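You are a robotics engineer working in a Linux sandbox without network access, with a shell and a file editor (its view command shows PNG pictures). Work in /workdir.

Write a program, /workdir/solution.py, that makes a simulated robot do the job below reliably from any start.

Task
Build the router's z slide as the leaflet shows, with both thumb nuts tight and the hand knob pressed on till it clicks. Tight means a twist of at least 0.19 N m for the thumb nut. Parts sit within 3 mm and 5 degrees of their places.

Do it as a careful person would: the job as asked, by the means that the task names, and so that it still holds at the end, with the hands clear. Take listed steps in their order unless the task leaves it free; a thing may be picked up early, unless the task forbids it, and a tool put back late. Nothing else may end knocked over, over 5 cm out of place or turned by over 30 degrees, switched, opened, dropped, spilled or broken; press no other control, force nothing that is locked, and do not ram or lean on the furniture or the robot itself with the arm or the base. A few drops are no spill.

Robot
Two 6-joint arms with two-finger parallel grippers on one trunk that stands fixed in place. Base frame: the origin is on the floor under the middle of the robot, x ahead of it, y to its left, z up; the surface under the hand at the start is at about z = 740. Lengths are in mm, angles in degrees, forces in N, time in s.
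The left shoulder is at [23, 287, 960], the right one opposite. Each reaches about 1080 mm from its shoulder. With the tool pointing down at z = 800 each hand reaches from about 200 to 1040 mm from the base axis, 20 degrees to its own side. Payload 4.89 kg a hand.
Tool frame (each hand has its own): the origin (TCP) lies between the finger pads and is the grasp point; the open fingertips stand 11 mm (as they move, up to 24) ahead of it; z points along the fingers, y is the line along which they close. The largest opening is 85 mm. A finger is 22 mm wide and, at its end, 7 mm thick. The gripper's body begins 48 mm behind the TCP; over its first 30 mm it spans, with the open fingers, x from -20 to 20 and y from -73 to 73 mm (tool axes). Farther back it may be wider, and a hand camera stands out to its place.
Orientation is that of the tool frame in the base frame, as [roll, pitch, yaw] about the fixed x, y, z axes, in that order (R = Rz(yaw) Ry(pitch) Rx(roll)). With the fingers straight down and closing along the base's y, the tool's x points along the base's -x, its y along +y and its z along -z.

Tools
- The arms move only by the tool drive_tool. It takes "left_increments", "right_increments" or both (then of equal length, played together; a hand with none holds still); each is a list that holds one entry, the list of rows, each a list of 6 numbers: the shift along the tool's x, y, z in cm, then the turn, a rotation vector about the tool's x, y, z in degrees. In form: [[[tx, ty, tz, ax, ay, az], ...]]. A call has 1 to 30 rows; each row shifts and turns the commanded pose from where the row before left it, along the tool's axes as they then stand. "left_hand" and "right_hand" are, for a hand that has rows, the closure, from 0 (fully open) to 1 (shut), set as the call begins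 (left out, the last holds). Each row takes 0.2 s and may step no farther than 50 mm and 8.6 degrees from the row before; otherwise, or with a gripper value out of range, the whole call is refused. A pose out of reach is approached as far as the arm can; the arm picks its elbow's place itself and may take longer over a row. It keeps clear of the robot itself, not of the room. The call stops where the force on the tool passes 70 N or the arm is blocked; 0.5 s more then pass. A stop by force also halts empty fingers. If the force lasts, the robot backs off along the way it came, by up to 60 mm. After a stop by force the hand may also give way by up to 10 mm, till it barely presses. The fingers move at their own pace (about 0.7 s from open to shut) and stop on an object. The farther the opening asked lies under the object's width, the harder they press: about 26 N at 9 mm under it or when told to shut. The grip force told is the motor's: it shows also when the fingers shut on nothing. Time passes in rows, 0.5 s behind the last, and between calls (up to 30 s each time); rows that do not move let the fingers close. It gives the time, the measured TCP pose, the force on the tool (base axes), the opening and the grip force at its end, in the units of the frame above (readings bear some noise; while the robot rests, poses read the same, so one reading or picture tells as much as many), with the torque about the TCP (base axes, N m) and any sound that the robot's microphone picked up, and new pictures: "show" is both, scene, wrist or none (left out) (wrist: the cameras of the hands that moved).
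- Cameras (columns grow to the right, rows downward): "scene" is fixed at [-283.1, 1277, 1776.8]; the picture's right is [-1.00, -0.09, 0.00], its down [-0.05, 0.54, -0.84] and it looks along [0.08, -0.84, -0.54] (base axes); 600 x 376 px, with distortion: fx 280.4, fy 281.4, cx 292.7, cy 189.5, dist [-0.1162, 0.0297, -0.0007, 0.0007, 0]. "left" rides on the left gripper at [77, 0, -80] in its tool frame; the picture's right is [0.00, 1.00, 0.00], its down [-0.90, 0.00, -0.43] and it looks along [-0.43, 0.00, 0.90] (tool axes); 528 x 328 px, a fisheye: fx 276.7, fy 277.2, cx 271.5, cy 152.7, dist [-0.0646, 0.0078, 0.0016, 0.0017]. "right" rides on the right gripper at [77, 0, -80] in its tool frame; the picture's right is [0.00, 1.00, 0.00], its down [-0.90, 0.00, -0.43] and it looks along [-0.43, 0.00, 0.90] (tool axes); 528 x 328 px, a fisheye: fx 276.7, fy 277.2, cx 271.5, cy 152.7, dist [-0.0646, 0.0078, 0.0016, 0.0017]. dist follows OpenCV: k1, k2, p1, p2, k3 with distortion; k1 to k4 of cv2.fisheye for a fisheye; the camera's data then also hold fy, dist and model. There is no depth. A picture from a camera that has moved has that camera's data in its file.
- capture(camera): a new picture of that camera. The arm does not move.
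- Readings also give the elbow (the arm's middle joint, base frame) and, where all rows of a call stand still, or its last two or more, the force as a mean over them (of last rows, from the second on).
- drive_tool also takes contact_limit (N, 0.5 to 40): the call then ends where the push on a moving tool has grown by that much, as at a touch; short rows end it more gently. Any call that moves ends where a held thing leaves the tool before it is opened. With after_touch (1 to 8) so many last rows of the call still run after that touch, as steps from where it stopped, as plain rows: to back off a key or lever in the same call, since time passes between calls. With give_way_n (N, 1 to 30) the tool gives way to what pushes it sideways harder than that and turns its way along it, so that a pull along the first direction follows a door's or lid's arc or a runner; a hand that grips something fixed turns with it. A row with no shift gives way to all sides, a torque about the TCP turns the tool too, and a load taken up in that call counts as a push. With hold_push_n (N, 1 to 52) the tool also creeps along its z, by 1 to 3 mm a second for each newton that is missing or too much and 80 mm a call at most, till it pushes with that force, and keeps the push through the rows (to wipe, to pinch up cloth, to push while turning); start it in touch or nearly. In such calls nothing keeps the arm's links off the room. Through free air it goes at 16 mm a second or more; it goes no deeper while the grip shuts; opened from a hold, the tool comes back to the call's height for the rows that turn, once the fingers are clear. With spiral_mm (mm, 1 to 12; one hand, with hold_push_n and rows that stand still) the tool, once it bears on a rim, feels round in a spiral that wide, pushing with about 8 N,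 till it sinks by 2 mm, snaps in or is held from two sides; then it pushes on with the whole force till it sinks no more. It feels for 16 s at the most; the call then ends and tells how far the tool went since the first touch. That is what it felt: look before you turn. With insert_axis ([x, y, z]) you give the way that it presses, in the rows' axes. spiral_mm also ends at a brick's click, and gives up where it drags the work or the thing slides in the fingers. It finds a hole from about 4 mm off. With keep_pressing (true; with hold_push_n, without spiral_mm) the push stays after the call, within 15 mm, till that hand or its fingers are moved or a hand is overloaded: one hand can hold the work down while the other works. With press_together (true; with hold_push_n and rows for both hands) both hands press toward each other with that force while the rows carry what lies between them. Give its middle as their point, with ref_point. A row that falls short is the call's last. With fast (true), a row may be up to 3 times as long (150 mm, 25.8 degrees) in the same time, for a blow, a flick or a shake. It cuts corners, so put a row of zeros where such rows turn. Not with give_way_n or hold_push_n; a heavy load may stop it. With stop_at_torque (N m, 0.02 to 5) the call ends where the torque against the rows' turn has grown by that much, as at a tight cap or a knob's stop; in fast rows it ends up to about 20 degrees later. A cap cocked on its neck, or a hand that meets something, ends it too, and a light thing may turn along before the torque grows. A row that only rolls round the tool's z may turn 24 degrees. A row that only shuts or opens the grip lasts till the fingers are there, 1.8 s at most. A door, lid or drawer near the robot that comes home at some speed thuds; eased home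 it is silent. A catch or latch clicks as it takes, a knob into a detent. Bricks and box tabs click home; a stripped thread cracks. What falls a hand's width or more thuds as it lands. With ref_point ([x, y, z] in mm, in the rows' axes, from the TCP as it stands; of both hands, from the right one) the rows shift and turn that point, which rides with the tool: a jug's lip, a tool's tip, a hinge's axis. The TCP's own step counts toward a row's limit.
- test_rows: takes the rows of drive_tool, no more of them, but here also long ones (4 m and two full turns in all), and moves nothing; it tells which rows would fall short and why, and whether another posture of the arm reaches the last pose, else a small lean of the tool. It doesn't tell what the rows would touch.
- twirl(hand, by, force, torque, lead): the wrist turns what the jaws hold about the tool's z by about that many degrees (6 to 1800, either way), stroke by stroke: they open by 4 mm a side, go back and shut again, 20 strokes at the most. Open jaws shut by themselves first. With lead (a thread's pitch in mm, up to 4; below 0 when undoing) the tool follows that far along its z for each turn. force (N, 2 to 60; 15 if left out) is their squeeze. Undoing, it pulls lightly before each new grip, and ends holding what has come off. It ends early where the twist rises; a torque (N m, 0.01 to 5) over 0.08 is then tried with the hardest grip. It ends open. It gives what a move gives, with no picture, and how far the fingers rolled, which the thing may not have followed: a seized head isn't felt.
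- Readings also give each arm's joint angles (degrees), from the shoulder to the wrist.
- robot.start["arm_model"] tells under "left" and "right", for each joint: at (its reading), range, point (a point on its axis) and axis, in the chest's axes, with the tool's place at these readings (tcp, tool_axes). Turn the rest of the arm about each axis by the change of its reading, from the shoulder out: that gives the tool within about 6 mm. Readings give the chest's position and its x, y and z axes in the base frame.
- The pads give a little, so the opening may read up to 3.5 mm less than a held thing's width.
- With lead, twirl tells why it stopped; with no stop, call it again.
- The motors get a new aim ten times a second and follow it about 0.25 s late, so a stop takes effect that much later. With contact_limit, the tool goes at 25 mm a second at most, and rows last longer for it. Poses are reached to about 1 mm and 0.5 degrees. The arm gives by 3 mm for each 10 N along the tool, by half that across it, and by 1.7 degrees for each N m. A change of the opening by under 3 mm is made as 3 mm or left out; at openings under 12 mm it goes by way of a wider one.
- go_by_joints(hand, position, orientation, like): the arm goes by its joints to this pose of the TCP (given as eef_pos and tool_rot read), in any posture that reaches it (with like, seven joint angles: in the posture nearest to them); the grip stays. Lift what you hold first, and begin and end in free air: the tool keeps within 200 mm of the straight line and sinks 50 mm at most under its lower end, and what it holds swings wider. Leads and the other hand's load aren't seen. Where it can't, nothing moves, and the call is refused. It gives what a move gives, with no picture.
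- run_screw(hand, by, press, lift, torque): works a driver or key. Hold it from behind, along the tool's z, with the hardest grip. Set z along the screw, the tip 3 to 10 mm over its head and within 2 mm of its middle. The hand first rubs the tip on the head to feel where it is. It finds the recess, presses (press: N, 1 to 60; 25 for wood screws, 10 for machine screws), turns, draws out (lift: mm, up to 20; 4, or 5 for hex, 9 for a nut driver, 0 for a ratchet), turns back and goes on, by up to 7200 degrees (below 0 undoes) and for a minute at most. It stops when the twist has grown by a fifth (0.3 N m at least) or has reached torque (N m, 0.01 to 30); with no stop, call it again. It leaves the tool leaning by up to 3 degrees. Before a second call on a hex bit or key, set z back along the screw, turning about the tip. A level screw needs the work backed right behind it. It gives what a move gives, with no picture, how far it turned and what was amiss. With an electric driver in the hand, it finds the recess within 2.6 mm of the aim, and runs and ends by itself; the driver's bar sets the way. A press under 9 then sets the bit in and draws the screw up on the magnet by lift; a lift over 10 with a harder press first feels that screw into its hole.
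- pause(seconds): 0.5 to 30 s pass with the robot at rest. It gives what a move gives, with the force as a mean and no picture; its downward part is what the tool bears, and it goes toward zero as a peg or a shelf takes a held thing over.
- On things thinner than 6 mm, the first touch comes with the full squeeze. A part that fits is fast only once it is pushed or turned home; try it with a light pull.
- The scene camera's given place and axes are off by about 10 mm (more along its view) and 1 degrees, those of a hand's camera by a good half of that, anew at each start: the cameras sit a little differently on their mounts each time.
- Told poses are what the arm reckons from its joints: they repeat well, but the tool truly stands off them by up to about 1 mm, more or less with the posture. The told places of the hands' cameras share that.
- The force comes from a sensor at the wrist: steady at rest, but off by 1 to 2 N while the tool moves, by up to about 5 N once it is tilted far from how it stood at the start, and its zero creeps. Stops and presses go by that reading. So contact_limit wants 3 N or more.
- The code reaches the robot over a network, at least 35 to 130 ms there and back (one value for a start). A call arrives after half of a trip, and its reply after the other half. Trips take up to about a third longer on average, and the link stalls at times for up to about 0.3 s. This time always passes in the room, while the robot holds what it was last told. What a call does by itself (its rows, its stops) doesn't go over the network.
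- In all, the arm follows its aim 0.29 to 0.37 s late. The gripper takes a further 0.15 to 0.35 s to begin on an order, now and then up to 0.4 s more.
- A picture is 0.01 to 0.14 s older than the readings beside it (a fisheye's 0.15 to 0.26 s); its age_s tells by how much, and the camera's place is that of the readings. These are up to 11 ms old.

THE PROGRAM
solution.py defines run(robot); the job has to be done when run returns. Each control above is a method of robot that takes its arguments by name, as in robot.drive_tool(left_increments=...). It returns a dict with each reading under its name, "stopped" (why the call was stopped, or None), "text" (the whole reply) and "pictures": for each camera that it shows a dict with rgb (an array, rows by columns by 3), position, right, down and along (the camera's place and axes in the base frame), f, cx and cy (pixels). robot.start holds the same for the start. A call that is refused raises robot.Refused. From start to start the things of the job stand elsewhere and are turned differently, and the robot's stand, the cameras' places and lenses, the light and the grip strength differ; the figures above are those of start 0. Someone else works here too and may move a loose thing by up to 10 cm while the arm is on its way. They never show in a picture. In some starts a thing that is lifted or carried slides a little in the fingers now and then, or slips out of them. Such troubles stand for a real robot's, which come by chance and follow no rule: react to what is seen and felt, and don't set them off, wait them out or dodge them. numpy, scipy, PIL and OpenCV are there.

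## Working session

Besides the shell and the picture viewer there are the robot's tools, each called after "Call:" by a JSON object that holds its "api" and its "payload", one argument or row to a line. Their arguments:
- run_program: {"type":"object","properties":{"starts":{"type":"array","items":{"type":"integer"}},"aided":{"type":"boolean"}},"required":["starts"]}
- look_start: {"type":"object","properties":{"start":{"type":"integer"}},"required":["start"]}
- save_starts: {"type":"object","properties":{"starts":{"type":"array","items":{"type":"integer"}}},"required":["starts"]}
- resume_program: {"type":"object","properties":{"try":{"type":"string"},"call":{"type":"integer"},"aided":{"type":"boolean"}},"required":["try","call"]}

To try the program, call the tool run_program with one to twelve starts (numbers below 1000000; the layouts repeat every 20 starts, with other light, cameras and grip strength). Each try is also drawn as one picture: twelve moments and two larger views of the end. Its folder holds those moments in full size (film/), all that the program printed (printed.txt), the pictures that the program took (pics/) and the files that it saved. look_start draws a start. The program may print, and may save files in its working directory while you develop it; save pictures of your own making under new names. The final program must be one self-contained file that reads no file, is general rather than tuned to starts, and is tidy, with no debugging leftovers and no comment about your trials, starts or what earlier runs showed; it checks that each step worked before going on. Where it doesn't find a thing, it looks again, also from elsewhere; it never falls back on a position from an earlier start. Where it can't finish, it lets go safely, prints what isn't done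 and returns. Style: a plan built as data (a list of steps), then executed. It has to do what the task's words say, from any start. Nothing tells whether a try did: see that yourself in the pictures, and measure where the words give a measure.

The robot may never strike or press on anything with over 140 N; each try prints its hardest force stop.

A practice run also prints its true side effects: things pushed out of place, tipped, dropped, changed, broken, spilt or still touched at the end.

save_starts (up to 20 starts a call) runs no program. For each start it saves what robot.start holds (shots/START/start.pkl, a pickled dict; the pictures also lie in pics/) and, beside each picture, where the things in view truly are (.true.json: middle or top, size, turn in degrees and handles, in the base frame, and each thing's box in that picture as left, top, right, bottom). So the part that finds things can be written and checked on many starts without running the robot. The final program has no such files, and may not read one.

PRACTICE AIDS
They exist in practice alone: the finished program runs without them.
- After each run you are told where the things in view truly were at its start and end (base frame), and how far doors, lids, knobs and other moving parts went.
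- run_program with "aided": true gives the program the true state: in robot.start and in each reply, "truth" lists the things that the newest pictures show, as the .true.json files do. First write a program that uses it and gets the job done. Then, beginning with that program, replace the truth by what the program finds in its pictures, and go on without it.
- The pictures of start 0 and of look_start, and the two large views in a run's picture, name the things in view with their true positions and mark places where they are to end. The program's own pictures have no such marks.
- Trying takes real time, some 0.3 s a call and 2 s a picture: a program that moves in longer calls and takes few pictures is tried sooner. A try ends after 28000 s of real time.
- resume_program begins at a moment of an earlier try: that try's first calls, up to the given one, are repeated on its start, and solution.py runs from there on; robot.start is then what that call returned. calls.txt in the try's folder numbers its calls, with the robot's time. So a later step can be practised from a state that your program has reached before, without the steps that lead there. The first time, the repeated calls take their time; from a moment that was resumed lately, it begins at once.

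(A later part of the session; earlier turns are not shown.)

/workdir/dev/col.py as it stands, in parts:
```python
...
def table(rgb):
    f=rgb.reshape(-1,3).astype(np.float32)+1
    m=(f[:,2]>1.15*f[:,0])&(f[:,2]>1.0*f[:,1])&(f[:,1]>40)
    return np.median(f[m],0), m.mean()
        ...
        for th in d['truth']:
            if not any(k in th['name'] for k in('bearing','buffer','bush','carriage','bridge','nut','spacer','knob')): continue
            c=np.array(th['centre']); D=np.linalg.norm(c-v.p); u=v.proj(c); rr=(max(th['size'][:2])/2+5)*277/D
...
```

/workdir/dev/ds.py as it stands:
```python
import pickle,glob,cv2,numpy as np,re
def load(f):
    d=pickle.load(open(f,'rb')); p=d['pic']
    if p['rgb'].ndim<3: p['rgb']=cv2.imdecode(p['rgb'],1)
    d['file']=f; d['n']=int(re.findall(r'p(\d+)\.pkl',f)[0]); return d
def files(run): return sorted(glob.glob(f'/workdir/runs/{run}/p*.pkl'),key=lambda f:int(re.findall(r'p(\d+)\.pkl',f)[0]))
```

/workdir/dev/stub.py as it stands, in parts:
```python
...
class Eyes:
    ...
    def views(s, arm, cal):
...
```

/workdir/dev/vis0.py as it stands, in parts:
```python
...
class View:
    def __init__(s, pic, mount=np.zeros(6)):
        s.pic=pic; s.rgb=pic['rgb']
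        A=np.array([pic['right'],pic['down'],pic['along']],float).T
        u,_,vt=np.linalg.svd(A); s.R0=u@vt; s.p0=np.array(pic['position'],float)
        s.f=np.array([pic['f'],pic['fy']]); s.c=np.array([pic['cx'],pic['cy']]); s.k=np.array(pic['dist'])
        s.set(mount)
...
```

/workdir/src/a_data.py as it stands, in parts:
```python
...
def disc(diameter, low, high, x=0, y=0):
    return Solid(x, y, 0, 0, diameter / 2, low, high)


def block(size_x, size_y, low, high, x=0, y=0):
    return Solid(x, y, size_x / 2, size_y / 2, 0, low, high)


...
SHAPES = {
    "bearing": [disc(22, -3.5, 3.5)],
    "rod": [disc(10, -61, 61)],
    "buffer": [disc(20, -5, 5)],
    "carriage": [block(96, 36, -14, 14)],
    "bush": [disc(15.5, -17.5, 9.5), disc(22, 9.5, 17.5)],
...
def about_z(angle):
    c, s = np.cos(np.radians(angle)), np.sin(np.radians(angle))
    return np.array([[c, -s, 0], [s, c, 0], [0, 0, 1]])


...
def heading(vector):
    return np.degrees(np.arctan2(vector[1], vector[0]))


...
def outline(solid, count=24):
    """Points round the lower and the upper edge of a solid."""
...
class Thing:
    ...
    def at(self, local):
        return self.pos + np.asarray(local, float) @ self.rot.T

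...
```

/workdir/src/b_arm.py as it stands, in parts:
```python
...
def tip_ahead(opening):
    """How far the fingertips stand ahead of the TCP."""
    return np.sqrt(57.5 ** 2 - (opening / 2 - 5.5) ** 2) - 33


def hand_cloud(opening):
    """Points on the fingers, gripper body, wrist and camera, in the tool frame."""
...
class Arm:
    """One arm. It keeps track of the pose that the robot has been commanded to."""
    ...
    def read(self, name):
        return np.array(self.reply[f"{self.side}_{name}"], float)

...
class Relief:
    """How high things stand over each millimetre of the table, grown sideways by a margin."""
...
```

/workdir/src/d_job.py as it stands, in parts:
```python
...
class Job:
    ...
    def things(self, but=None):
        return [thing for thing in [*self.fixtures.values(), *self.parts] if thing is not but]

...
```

View /workdir/v/b.png

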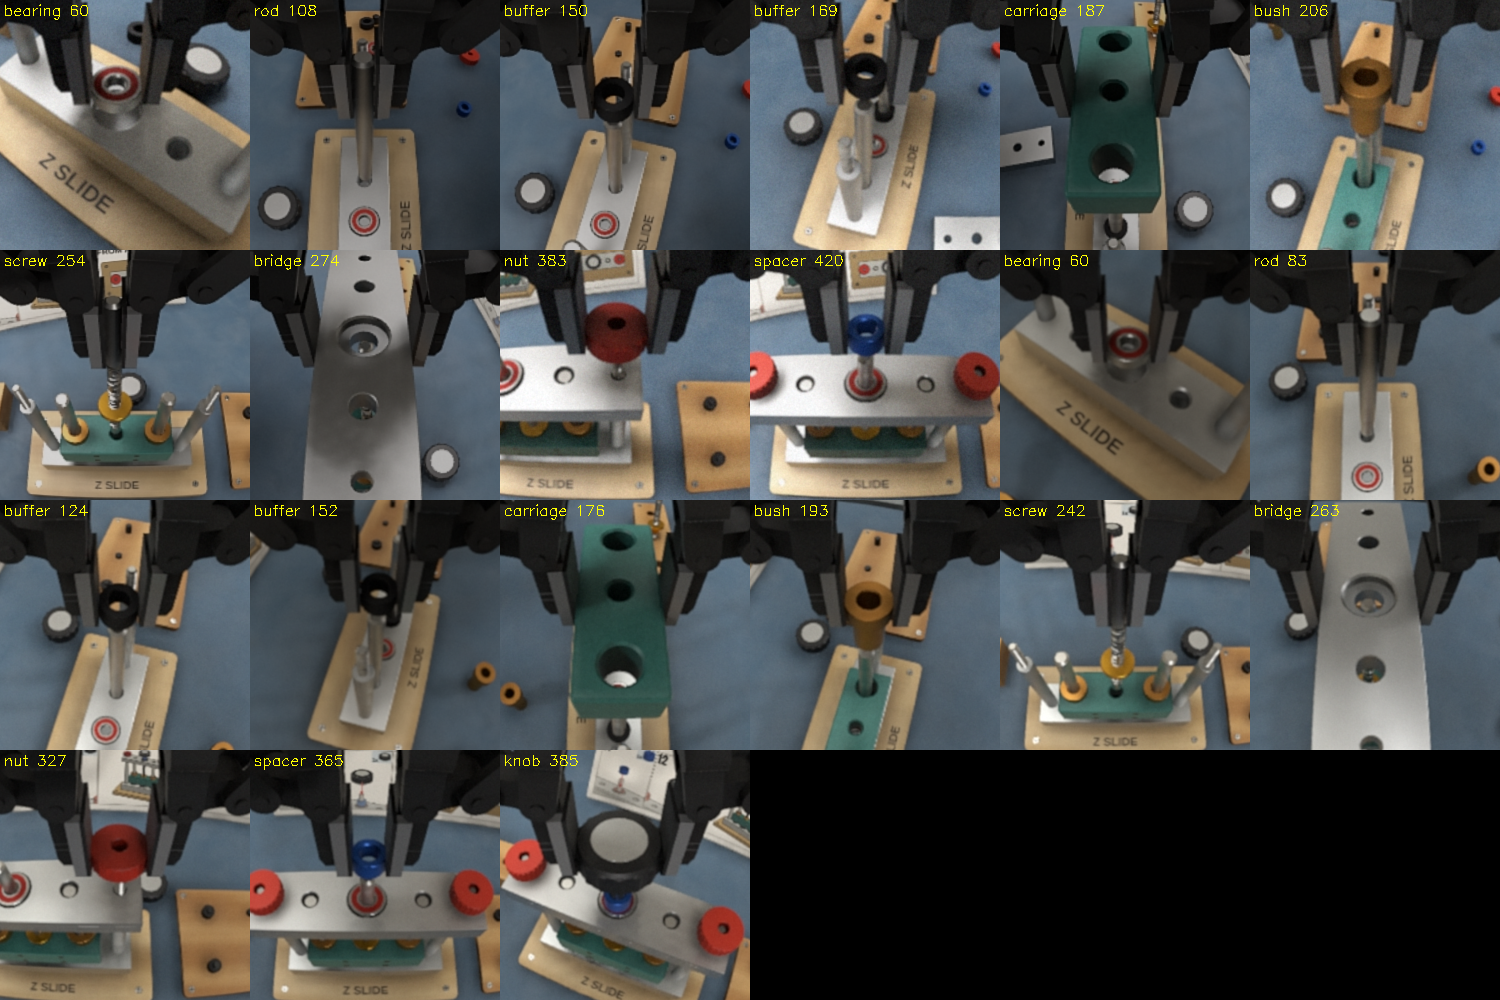

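```bash
cd /workdir && cat > src/c_1view.py <<'EOF'
# ---------------------------------------------------------------- pictures

BLUE_TABLE, WOOD, BRASS, RED, GREEN, BLUE, DARK, LIGHT = (1 << bit for bit in range(8))
STEEL = DARK | LIGHT
COLOURS = {"bearing": RED, "rod": STEEL, "buffer": DARK, "carriage": GREEN, "bush": BRASS, "screw": STEEL,
           "bridge": STEEL, "nut": RED, "spacer": BLUE, "knob": STEEL,
           "base": WOOD, "rack": WOOD | BRASS, "board": WOOD, "leaflet": LIGHT}

# Circles that show on the top (high) and the underside (low) of a thing.
MARKS = {
    "bearing": [disc(diameter, -3.5, 3.5) for diameter in (8.6, 12, 18)],
    "buffer": [disc(11, -5, 5)],
    "carriage": [disc(diameter, -14, 14, x) for diameter, x in ((16.5, -34), (11, 0), (16.5, 34))],
    "bush": [disc(10.8, -17.5, 17.5)],
    "bridge": [disc(23, None, 7), disc(12, -7, None)]
    + [disc(diameter, -7, 7, side * x) for diameter, x in ((10.8, 34), (7.3, 62)) for side in (-1, 1)],
    "nut": [disc(6.5, -7.5, 7.5)],
    "spacer": [disc(9, -5, 5)],
    "knob": [disc(25, None, 10), disc(8, -10, None)],
    "base": [disc(23.5, None, 34), disc(11.2, None, 34, y=-34), disc(11.2, None, 34, y=34)],
}


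def colour_classes(rgb):
    """Sorts the pixels by how their colour differs from that of the blue table."""
    logs = np.log(cv2.GaussianBlur(rgb.astype(np.float32), (0, 0), 0.8) + 6)
    light, red, blue = logs[..., 1], logs[..., 0] - logs[..., 1], logs[..., 2] - logs[..., 1]
    bluish = (blue - red > 0.12) & (np.abs(blue + red + 0.05) < 0.12) & (light > np.log(45))
    if bluish.sum() < 500:
        return np.zeros(light.shape, np.uint8)
    bluish &= blue - red > np.percentile((blue - red)[bluish], 85) - 0.08
    light, red, blue = (channel - np.median(channel[bluish]) for channel in (light, red, blue))
    tests = [(red + blue > 0.18) & (red > 0.3), (blue - red > 0.3) & (light > -1.5), (red + blue < -0.16) & (red < 0.04),
             blue < -0.63, blue < -0.27, (red - blue > 0.12) & (light < -0.5) | (light < -1.1), red - blue > 0.15]
    return np.select(tests, [RED, BLUE, GREEN, BRASS, WOOD, DARK, LIGHT], BLUE_TABLE).astype(np.uint8)


class View:
    """A picture from a hand's fisheye camera."""

    def __init__(self, picture, arm):
        self.arm, self.tool = arm, (arm.pos, arm.rot)
        self.rgb = np.asarray(picture["rgb"], np.float32)
        self.focus = np.array([picture["f"], picture["fy"]])
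        self.centre = np.array([picture["cx"], picture["cy"]])
        self.bend = np.r_[np.asarray(picture["dist"])[3::-1], 1]
        axes = np.array([picture["right"], picture["down"], picture["along"]], float).T
        self.told = np.array(picture["position"], float), Rotation.from_matrix(axes).as_matrix()
        self.set_mount(arm.mount)
        self.classes = colour_classes(self.rgb)
        self.blind = self.blind_spots(arm.opening)

    def set_mount(self, mount):
        """Corrects the told place of the camera by a shift and a turn in its own axes."""
        pos, rot = self.told
        self.eye = pos + rot @ mount[:3]
        self.axes = rot @ Rotation.from_rotvec(mount[3:], degrees=True).as_matrix()

    def project(self, points):
        local = (points - self.eye) @ self.axes
        off = np.hypot(local[..., 0], local[..., 1]) + 1e-9
        angle = np.minimum(np.arctan2(off, local[..., 2]), 1.6)
        return local[..., :2] * (angle * np.polyval(self.bend, angle ** 2) / off)[..., None] * self.focus + self.centre

    def paint(self, image, points, value, grow):
        corners = cv2.convexHull(np.round(self.project(points) * 16).astype(np.int32))
        cv2.fillConvexPoly(image, corners, value, shift=4)
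        cv2.polylines(image, [corners], True, value, 2 * grow, shift=4)

    def blind_spots(self, opening):
        """Where the picture shows the fingers or the lens's rim."""
        rows, columns = np.indices(self.rgb.shape[:2])
        blind = (np.hypot(columns - self.centre[0], rows - self.centre[1]) > 265).astype(np.uint8)
        cloud, tip = hand_cloud(opening), tip_ahead(opening)
        for side, (front, back) in product((-1, 1), ((tip + 1, tip - 35), (tip - 33, -49))):
            piece = cloud[(cloud[:, 1] * side > opening / 2 - 1) & (cloud[:, 2] < front) & (cloud[:, 2] > back)]
            self.paint(blind, self.tool[0] + piece @ self.tool[1].T, 1, 1)
        blind[[0, -1]] = blind[:, [0, -1]] = 1
        return blind > 0

    def index(self, points):
        pixels = np.clip(np.round(self.project(points)), 0, np.array(self.rgb.shape[1::-1]) - 1).astype(int)
        return pixels[..., 1], pixels[..., 0]

    def known_layer(self, things):
        """For each pixel: how high the known thing is that covers it, and whether that explains its colour."""
        tops = np.zeros(self.classes.shape, np.float32)
        allowed = np.zeros_like(self.classes)
        for thing in things:
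            for number, hull in enumerate(thing.hulls):
                cover = np.zeros_like(allowed)
                self.paint(cover, hull, 1, 1)
                np.maximum(tops, cover * hull[:, 2].max(), out=tops)
                wooden = number == 0 and COLOURS[thing.kind] & WOOD
                allowed |= cover * np.uint8(WOOD | LIGHT if wooden else STEEL | COLOURS[thing.kind])
        return tops, (self.classes & allowed) > 0

    def find_edges(self, points, tangents, reach):
        """Looks across each expected edge for the change of colour. Returns pixels, normals and strengths."""
        pixels = self.project(points)
        along = self.project(points + 0.1 * tangents) - pixels
        along /= np.linalg.norm(along, axis=1, keepdims=True) + 1e-9
        normals = along[:, ::-1] * [-1, 1]
        offsets = np.arange(-reach - 1, reach + 1.01, 0.25)
        profile = 0
        for beside in (-1, 0, 1):
            grid = ((pixels + beside * along)[:, None] + offsets[:, None] * normals[:, None]).astype(np.float32)
            profile = profile + cv2.remap(self.rgb, grid[..., 0], grid[..., 1], cv2.INTER_CUBIC) / 3
        slope = 4 * np.linalg.norm(ndimage.gaussian_filter1d(profile, 2, axis=1, order=1, mode="nearest"), axis=2)
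        before, peak, after = slope[:, 3:-5], slope[:, 4:-4], slope[:, 5:-3]
        worth = np.where((peak >= before) & (peak >= after), peak, 0) * np.exp(-(offsets[4:-4] / reach) ** 2)
        best = np.arange(len(points)), worth.argmax(1)
        bump = np.clip(0.5 * (before - after)[best] / ((before - 2 * peak + after)[best] - 1e-6), -1, 1)
        found = pixels + (offsets[4:-4][best[1]] + 0.25 * bump)[:, None] * normals
        return found, normals, np.clip((peak[best] - 2) / 8, 0, 1) * (worth[best] > 0)


# ---------------------------------------------------------------- fitting shapes to edges

def edge_lines(solid, eye):
    """Points and tangents along those edges of a solid that are turned to the eye."""
    eye = eye - [solid.x, solid.y, 0]
    if solid.radius:
        count = int(10 + 2 * solid.radius)
        angles = np.arange(count) * 2 * np.pi / count
        normals = np.c_[np.cos(angles), np.sin(angles)]
        ring = solid.radius * normals
    else:
        ring, normals = [], []
        for normal in np.array([[1, 0], [-1, 0], [0, 1], [0, -1]]):
            half = np.array([solid.half_x, solid.half_y])
            length = half @ np.abs(normal[::-1]) - 4
            for share in np.linspace(-1, 1, int(length / 3) + 2):
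                ring.append(normal * half + share * length * normal[::-1])
                normals.append(normal)
        ring, normals = np.array(ring), np.array(normals)
    facing = ((eye[:2] - ring) * normals).sum(1) / np.linalg.norm(eye)
    lines = []
    for z, side in ((solid.high, 1), (solid.low, -1)):
        if z is not None:
            seen = (facing > 0.12) | (side * (eye[2] - z) > 0)
            lines.append(np.c_[ring, np.full(len(ring), z), -normals[:, 1], normals[:, 0], 0 * facing][seen])
    distance = np.hypot(*eye[:2])
    if solid.radius and None not in solid and distance > max(1.5 * solid.radius, 0.15 * abs(eye[2])):
        heights = np.linspace(solid.low, solid.high, int((solid.high - solid.low) / 4) + 3)[1:-1]
        for side in (-1, 1):
            x, y = solid.radius * about_z(heading(eye) + side * np.degrees(np.arccos(solid.radius / distance)))[:2, 0]
            lines.append([[x, y, z, 0, 0, 1] for z in heights])
    return np.vstack(lines + [np.zeros((0, 6))]) + [solid.x, solid.y, 0, 0, 0, 0]


def hidden(points, eye, things):
    """Which of the points lie behind one of the things."""
    ways = (eye - points) / np.linalg.norm(eye - points, axis=1, keepdims=True)
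    samples = points[:, None] + np.r_[1.5:8:1.5, 9:150:4][:, None] * ways[:, None]
    low, high = samples.min((0, 1)), samples.max((0, 1))
    covered = np.zeros(len(points), bool)
    for thing in things:
        local = (samples - thing.pos) @ thing.rot
        for solid, hull in zip(SHAPES[thing.kind], thing.hulls):
            if (hull.max(0) > low).all() and (hull.min(0) < high).all():
                out = np.abs(local[..., :2] - [solid.x, solid.y]) - [solid.half_x, solid.half_y]
                within = np.hypot(out[..., 0], out[..., 1]) < solid.radius - 0.3 if solid.radius else out.max(-1) < -0.3
                covered |= (within & (local[..., 2] > solid.low + 0.2) & (local[..., 2] < solid.high - 0.2)).any(1)
    return covered


def visible_edges(thing, view, others):
    """The edges of the thing that the view shows: points and tangents in the thing's frame."""
    eye = (view.eye - thing.pos) @ thing.rot
    lines = [edge_lines(solid, eye) for solid in SHAPES[thing.kind]]
    for mark in MARKS.get(thing.kind, []):
        face = mark._replace(low=None) if eye[2] > 0 else mark._replace(high=None)
        if abs(eye[2]) > thing.half_height + 0.2 * np.linalg.norm(eye) * (thing.kind != "base"):
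            lines.append(edge_lines(face, eye))
    lines = np.vstack(lines)
    points = thing.at(lines[:, :3])
    lines = lines[~view.blind[view.index(points)] & ~hidden(points, view.eye, [thing, *others])]
    return lines[:, :3], lines[:, 3:]


def fit_edges(thing, views, leeway, others=(), reaches=(4, 3, 2, 1.5), axes=np.eye(3), calibrate=False):
    """Moves the thing till its edges lie on those in the views. Returns it and how well it fits (0 to 1).

    leeway tells by how much it may be off: three shifts and three turns in the given axes.
    With calibrate, the mount of the views' camera is fitted along with it.
    """
    spread = np.r_[leeway, [8, 8, 8, 1, 1, 1] if calibrate else []]
    first = np.r_[np.zeros(6), views[0].arm.mount if calibrate else []]

    def posed(values):
        if calibrate:
            for view in views:
                view.set_mount(values[6:])
        turn = Rotation.from_rotvec(axes @ values[3:6], degrees=True).as_matrix()
        return Thing(thing.kind, thing.pos + axes @ values[:3], turn @ thing.rot)

    def misses(values):
        moved = posed(values)
        return np.concatenate([((view.project(moved.at(points)) - found) * normals).sum(1)
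                               for view, points, found, normals, _ in seen])

    values = first
    for reach in reaches:
        moved, seen = posed(values), []
        for view in views:
            points, tangents = visible_edges(moved, view, others)
            if len(points):
                seen.append((view, points, *view.find_edges(moved.at(points), tangents @ moved.rot.T, reach)))
        if not seen:
            return thing, 0.0
        strength = np.concatenate([entry[4] for entry in seen])
        miss = misses(values)
        slopes = np.array([misses(values + 0.01 * unit) - miss for unit in np.eye(len(values))]).T / 0.01
        change = np.zeros(len(values))
        for _ in range(6):
            weights = strength / (1 + ((miss + slopes @ change) * 3 / reach) ** 2) ** 2
            change = -np.linalg.solve(slopes.T * weights @ slopes + np.diag(spread ** -2.0),
                                      slopes.T * weights @ miss + values / spread ** 2)
        values = values + change
    quality = (strength * np.exp(-misses(values) ** 2 / 0.8)).sum() / (len(strength) + 5)
    return posed(values), float(quality)


# ---------------------------------------------------------------- finding things by colour

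class Map:
    """What a set of views shows over a rectangle of the table, at any height."""

    def __init__(self, views, known, middle, half, cell):
        self.views, self.cell = views, cell
        steps = [np.arange(-extent, extent + 0.1, cell) + centre for centre, extent in zip(middle, half)]
        self.grid = np.stack(np.meshgrid(*steps, indexing="ij"), -1)
        cells = np.clip(np.round(self.grid - Relief.CORNER).astype(int), 0, Relief.SIZE - 1)
        wide = cv2.morphologyEx(Relief([thing for thing in known if thing.kind != "leaflet"], 0).map,
                                cv2.MORPH_OPEN, np.ones((20, 20)))
        self.ground = wide[cells[..., 0], cells[..., 1]]
        self.layers = [view.known_layer(known) for view in views]
        self.looks = {}

    def share(self, colours, height):
        """How many of the views show one of the colours at each cell, this high over the ground."""
        height = 4 * round(height / 4)
        if height not in self.looks:
            points = np.dstack([self.grid, self.ground + height])
            self.looks[height] = []
            for view, (tops, explained) in zip(self.views, self.layers):
                index = view.index(points)
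                weight = (250 / np.linalg.norm(points - view.eye, axis=2)) ** 3
                weight *= ~view.blind[index] & (tops[index] < points[..., 2] + 10)
                self.looks[height].append((view.classes[index], explained[index], weight.astype(np.float32)))
        votes = total = 0
        for classes, explained, weight in self.looks[height]:
            match = (classes & colours) > 0
            votes, total = votes + weight * (match & ~explained), total + weight * np.where(match & explained, 0.3, 1)
        return (votes / (total + 0.01)).astype(np.float32)

    def stencil(self, hulls, grow=0):
        size = int((max(np.abs(hull[:, :2]).max() for hull in hulls) + 10) / self.cell)
        image = np.zeros((2 * size + 1, 2 * size + 1), np.uint8)
        for hull in hulls:
            corners = cv2.convexHull(np.round((hull[:, 1::-1] / self.cell + size) * 16).astype(np.int32))
            cv2.fillConvexPoly(image, corners, 1, shift=4)
        return cv2.distanceTransform(1 - image, cv2.DIST_L2, 3) * self.cell

    def score(self, thing):
        """How well a thing that stands like this one would explain the colours, at each cell."""
        widest = max(thing.hulls, key=lambda hull: np.ptp(hull[:, 0]) * np.ptp(hull[:, 1]))
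        height, hulls = widest[:, 2].mean(), thing.hulls
        if thing.kind == "leaflet":
            height, hulls = 6, [thing.at(outline(block(16, 420, 0, 0, x=12)))]
        elif thing.kind in FIXTURES:
            height = widest[:, 2].max()
        away = self.stencil(hulls)
        inside, around = away == 0, (away > 1.5) & (away < 8)
        if thing.kind == "bearing" and thing.tilt < 45:
            radius = np.hypot(*(np.indices(away.shape) - len(away) // 2)) * self.cell
            height, inside, around = 8, np.abs(radius - 7.5) < 1.6, (radius < 3.5) | (np.abs(radius - 13) < 2)
        if thing.kind == "base":
            middle = np.pad(self.stencil(hulls[1:2]), 200, constant_values=99)
            cut = (len(middle) - len(away)) // 2
            middle = middle[cut:-cut, cut:-cut]
            inside, around = inside & (middle > 8), around | (middle == 0)
        if thing.kind == "leaflet":
            ahead = (np.moveaxis(np.indices(away.shape), 0, -1) - len(away) // 2) * self.cell @ thing.rot[:2, 0]
            around = (away > 4) & (away < 20) & (ahead < 20)
        kernel = inside / inside.sum() - around / around.sum()
        return cv2.filter2D(self.share(COLOURS[thing.kind], height), -1, kernel.astype(np.float32),
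                            borderType=cv2.BORDER_CONSTANT)

    def find(self, stances, count=1):
        """The best places for things that stand like one of the stances, as (score, thing)."""
        scores = np.array([self.score(stance) for stance in stances])
        best, found = scores.max(0), []
        for _ in range(count):
            cell = np.unravel_index(best.argmax(), best.shape)
            stance = stances[scores[:, cell[0], cell[1]].argmax()]
            place = np.r_[self.grid[cell], self.ground[cell]]
            found.append((float(best[cell]), Thing(stance.kind, stance.pos + place, stance.rot)))
            best[np.linalg.norm(self.grid - place[:2], axis=2) < 15] = -1
        return found


def resting(kind, yaw=0.0, tilt=0.0):
    """A thing at the origin that lies on a level ground, its axis tilted towards the yaw."""
    rot = about_z(yaw) @ Rotation.from_euler("y", tilt, degrees=True).as_matrix()
    thing = Thing(kind, np.zeros(3), rot)
    thing.pos[2] = -thing.points[:, 2].min()
    return thing


FIXTURES = ("base", "board", "rack")
SYMMETRIC = ("bearing", "rod", "buffer", "spacer", "carriage")
TILT_WHEN_LYING = {"bush": 83, "screw": 94.5}


def stances(kind):
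    """The ways in which a loose part can lie."""
    if kind in ("carriage", "bridge"):
        return [resting(kind, yaw) for yaw in range(0, 180, 6)]
    lying = [resting(kind, yaw, TILT_WHEN_LYING.get(kind, 90))
             for yaw in range(0, 180 if kind in SYMMETRIC else 360, 5 if kind in ("rod", "screw") else 30)]
    if kind in ("rod", "screw"):
        return lying
    return [resting(kind)] + [resting(kind, 0, 180)] * (kind not in SYMMETRIC) + lying


EOF
cat > dev/off.py <<'EOF'
import sys,time; sys.path.insert(0,'/workdir/dev')
from ds import *
src=''.join(open(f'/workdir/src/{n}.py').read() for n in ('a_data','b_arm','c_1view'))
exec(compile(src,'src','exec'))
np.set_printoptions(suppress=True, precision=2, linewidth=200)
NAMES = {'ball bearing': 'bearing', 'guide rod': 'rod', 'rubber buffer': 'buffer', 'carriage': 'carriage', 'flanged bush': 'bush', 'lead screw': 'screw', 'top bridge': 'bridge', 'thumb nut': 'nut', 'spacer': 'spacer', 'hand knob': 'knob'}
def mkview(d,mount=None,side=None):
    class R: start=d['read'] if 'read' in d else d
    a=Arm(R,side or d['side'])
    if mount is not None: a.mount=mount
    v=View(d['pic'] if 'pic' in d else d['pictures'][side],a); v.d=d; return v
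PAL=np.zeros((256,3),np.uint8)
for b,c in ((1,(150,110,80)),(2,(120,180,220)),(4,(0,140,255)),(8,(0,0,255)),(16,(0,200,0)),(32,(255,0,0)),(64,(30,30,30)),(128,(230,230,230))): PAL[b]=c
def draw(v,things,sc=2,others=()):
    im=cv2.resize(v.rgb.astype(np.uint8)[...,::-1],None,fx=sc,fy=sc,interpolation=cv2.INTER_CUBIC)
    for t in things:
        P,_=visible_edges(t,v,others)
        for u in v.project(t.at(P)): cv2.circle(im,tuple(np.round(((u+.5)*sc-.5)*16).astype(int)),14,(255,0,255),-1,cv2.LINE_AA,4)
    return im
def mont(ims,cols,name='a'):
    while len(ims)%cols: ims.append(ims[0]*0)
    cv2.imwrite(f'/workdir/v/{name}.png',np.vstack([np.hstack(ims[i:i+cols]) for i in range(0,len(ims),cols)]))
EOF
python3 - <<'EOF'
exec(open('/workdir/dev/off.py').read())
ims=[]
for r,i in (('013_start2',6),('013_start2',7),('014_start0',1),('014_start4',7),('014_start5',7),('014_start6',2)):
    v=mkview(load(files(r)[i])); c=PAL[v.classes]; c[v.blind]//=2; c[v.blind,2]+=60
    ims+=[v.rgb.astype(np.uint8)[::-1,::-1,::-1],c[::-1,::-1]]
mont(ims,4); im=cv2.imread('v/a.png'); cv2.imwrite('v/a.png',cv2.resize(im,None,fx=.9,fy=.9,interpolation=cv2.INTER_AREA))
EOF
```

```text
(no output)
```

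View /workdir/v/a.png

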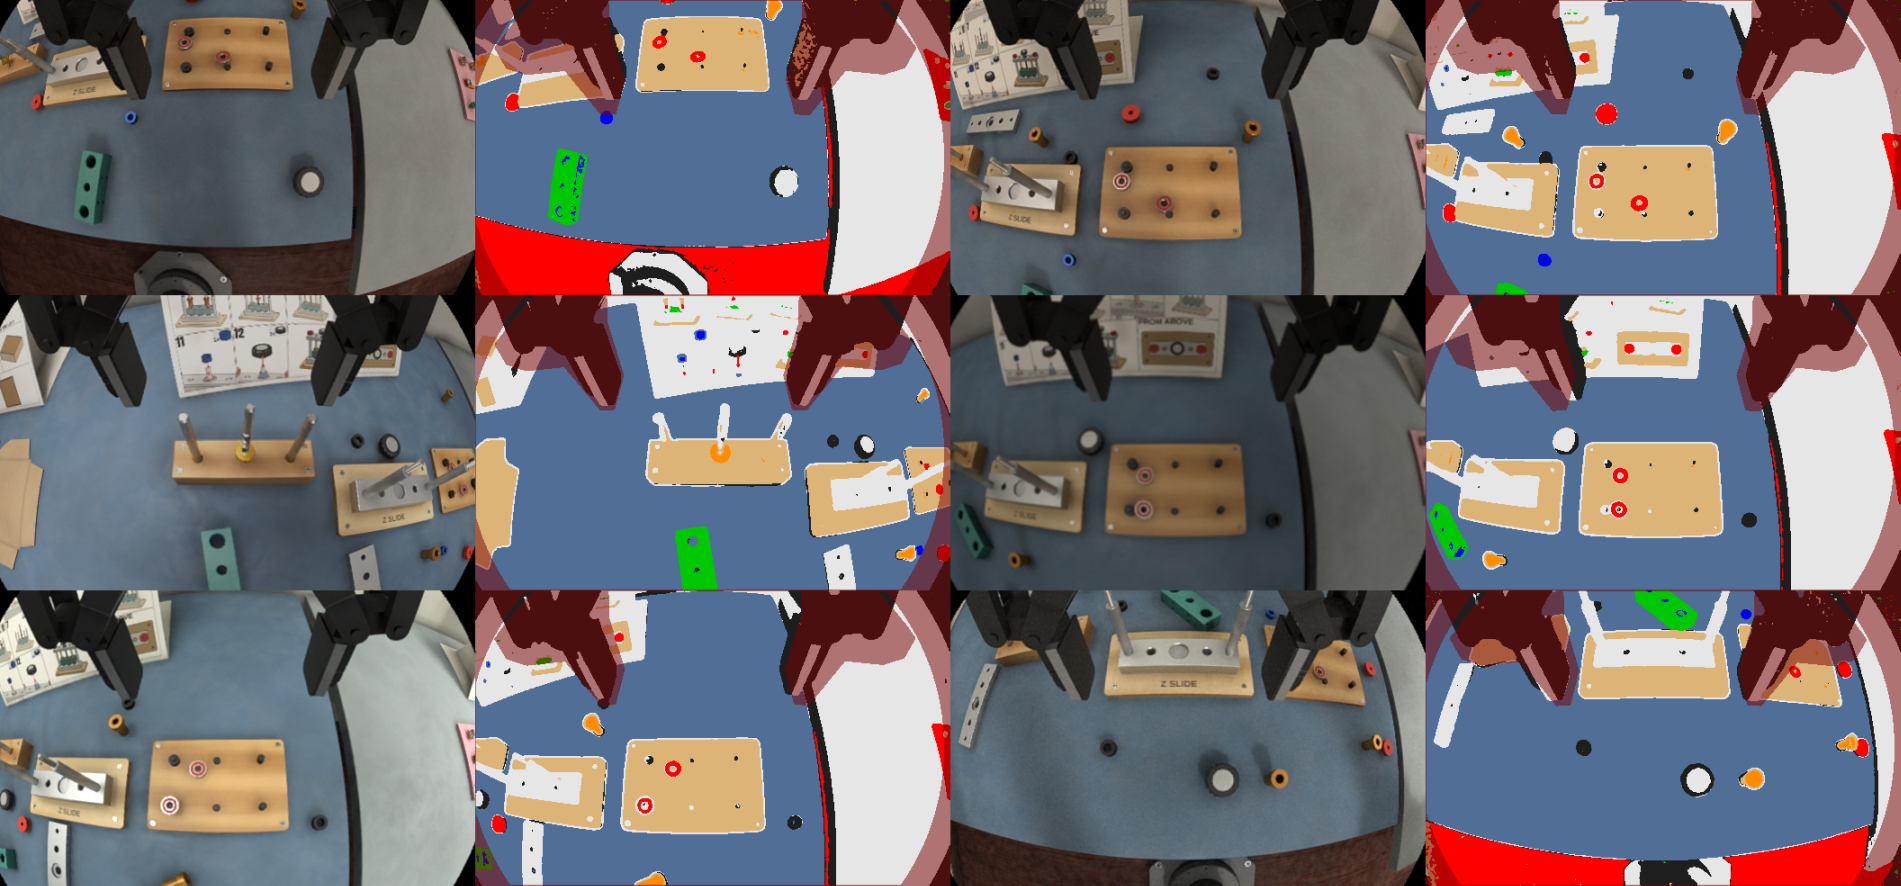

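```bash
cd /workdir && python3 - <<'EOF'
s=open('src/c_1view.py').read()
s=s.replace("(blue - red > 0.3) & (light > -1.5),","(blue - red > 0.3) & (blue > 0.08),").replace('"bush": BRASS,','"bush": BRASS | WOOD,').replace('"rack": WOOD | BRASS','"rack": WOOD')
s=s.replace("wooden = number == 0 and COLOURS[thing.kind] & WOOD","wooden = number == 0 and thing.kind in FIXTURES")
open('src/c_1view.py','w').write(s)
EOF
cat > dev/t_fix.py <<'EOF'
exec(open('/workdir/dev/off.py').read())
import json
for s in range(20):
    d=pickle.load(open(f'/workdir/shots/{s}/start.pkl','rb')); t0=time.time()
    V=[mkview(d,side=c) for c in ('left','right')]
    T=[t for c in ('left','right','scene') for t in json.load(open(f'/workdir/shots/{s}/pics/000_{c}.true.json'))['things'] if t['name']=='lead screw'][0]
    b=np.array(T['centre'][:2])-[50,215]
    m=Map(V,[],(700,50),(400,500),4); o=[]
    for k in FIXTURES:
        (sc,t),(s2,_)=m.find([resting(k,y) for y in range(-90,90,6)],1)*2
        o.append(f"{k} {sc:.2f} {t.pos[:2]-b} {heading(t.rot[:,0]):.0f}")
    print(s,' | '.join(o),round(time.time()-t0,1))
EOF
python3 dev/t_fix.py
```

```text
0 base 0.38 [1. 2.] 0 | board 0.80 [  17. -210.] 0 | rack 0.62 [-39.  10.] 0 0.3
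1 base 0.58 [ 5. -6.] 0 | board 0.73 [  25. -218.] 0 | rack 0.67 [ 49. 206.] 0 0.3
2 base 0.52 [ 1. -2.] 0 | board 0.75 [  17. -214.] 0 | rack 0.54 [-43.  18.] 0 0.3
3 base 0.46 [1. 0.] 0 | board 0.79 [  17. -220.] 0 | rack 0.61 [-39.  16.] 0 0.3
4 base 0.54 [ 3. -8.] 0 | board 0.77 [  15. -220.] 0 | rack 0.48 [ 47. 216.] 0 0.3
5 base 0.51 [ -1. -14.] 0 | board 0.72 [  15. -218.] 0 | rack 0.59 [-45.   2.] 0 0.3
6 base 0.71 [5. 2.] 0 | board 0.82 [  17. -210.] 0 | rack 0.67 [ 49. 218.] 0 0.3
7 base 0.49 [ 1. -6.] 0 | board 0.83 [  13. -218.] 0 | rack 0.56 [-39. -18.] 0 0.3
8 base 0.47 [-1. -6.] 0 | board 0.79 [  15. -218.] 0 | rack 0.60 [-37. 526.] -90 0.3
9 base 0.46 [-1. -2.] 0 | board 0.77 [  11. -214.] 0 | rack 0.61 [-41.  10.] 0 0.3
10 base 0.28 [11.  2.] -6 | board 0.61 [  19. -210.] 0 | rack 0.48 [-37. -26.] 0 0.3
11 base 0.45 [-5. -8.] 0 | board 0.77 [   7. -224.] 0 | rack 0.61 [-45.   4.] 0 0.3
12 base 0.57 [-3. -6.] 0 | board 0.83 [   9. -214.] 0 | rack 0.56 [-39.  14.] -6 0.3
13 base 0.51 [7. 2.] 0 | board 0.74 [  23. -214.] 0 | rack 0.62 [-37.  18.] 0 0.3
14 base 0.64 [5. 2.] 0 | board 0.64 [   9. -222.] 0 | rack 0.53 [ 49. 226.] -6 0.3
15 base 0.41 [-1.  2.] 0 | board 0.71 [  -1. -210.] 0 | rack 0.56 [ 31. 218.] 0 0.3
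16 base 0.61 [-3. -2.] 0 | board 0.81 [  17. -218.] 0 | rack 0.53 [ 41. 214.] 0 0.3
17 base 0.51 [-3. -4.] 0 | board 0.81 [   9. -216.] 0 | rack 0.56 [-43. -20.] 0 0.3
18 base 0.40 [5. 2.] 0 | board 0.78 [  21. -214.] 0 | rack 0.63 [-35.   6.] 0 0.3
19 base 0.46 [-1.  8.] 0 | board 0.70 [  19. -208.] 0 | rack 0.66 [-41.  16.] 0 0.3
```

```bash
cd /workdir && ls && cat build.sh && wc -l src/* dev/*
```

```text
build.sh
dev
mont.py
pics
runs
shots
sm.sh
solution.py
src
start0
tab.py
v
#!/bin/bash
# build.sh stub|log|final
cd /workdir
case $1 in
 stub) cat src/a_data.py src/b_arm.py dev/stub.py src/d_job.py dev/logger.py > solution.py;;
 log) cat src/a_data.py src/b_arm.py src/c_*.py src/d_job.py dev/logger.py > solution.py;;
 final) cat src/a_data.py src/b_arm.py src/c_*.py src/d_job.py > solution.py;;
esac
python3 -c "import solution" && wc -l solution.py
  178 src/a_data.py
  219 src/b_arm.py
  327 src/c_1view.py
  319 src/d_job.py
   40 dev/ba.py
   35 dev/col.py
    6 dev/ds.py
   17 dev/e1.py
   41 dev/e2.py
   39 dev/e3.py
   34 dev/e4.py
   55 dev/e5.py
   52 dev/edge0.py
   17 dev/g1.py
   24 dev/g2.py
   13 dev/g3.py
   31 dev/g4.py
    4 dev/leafv.py
   55 dev/lib0.py
   55 dev/lib1.py
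   47 dev/logger.py
    2 dev/m1r.npy
   22 dev/off.py
   15 dev/pk.py
   79 dev/stub.py
    4 dev/t1.py
   12 dev/t_fix.py
   31 dev/vis0.py
 1773 total
```

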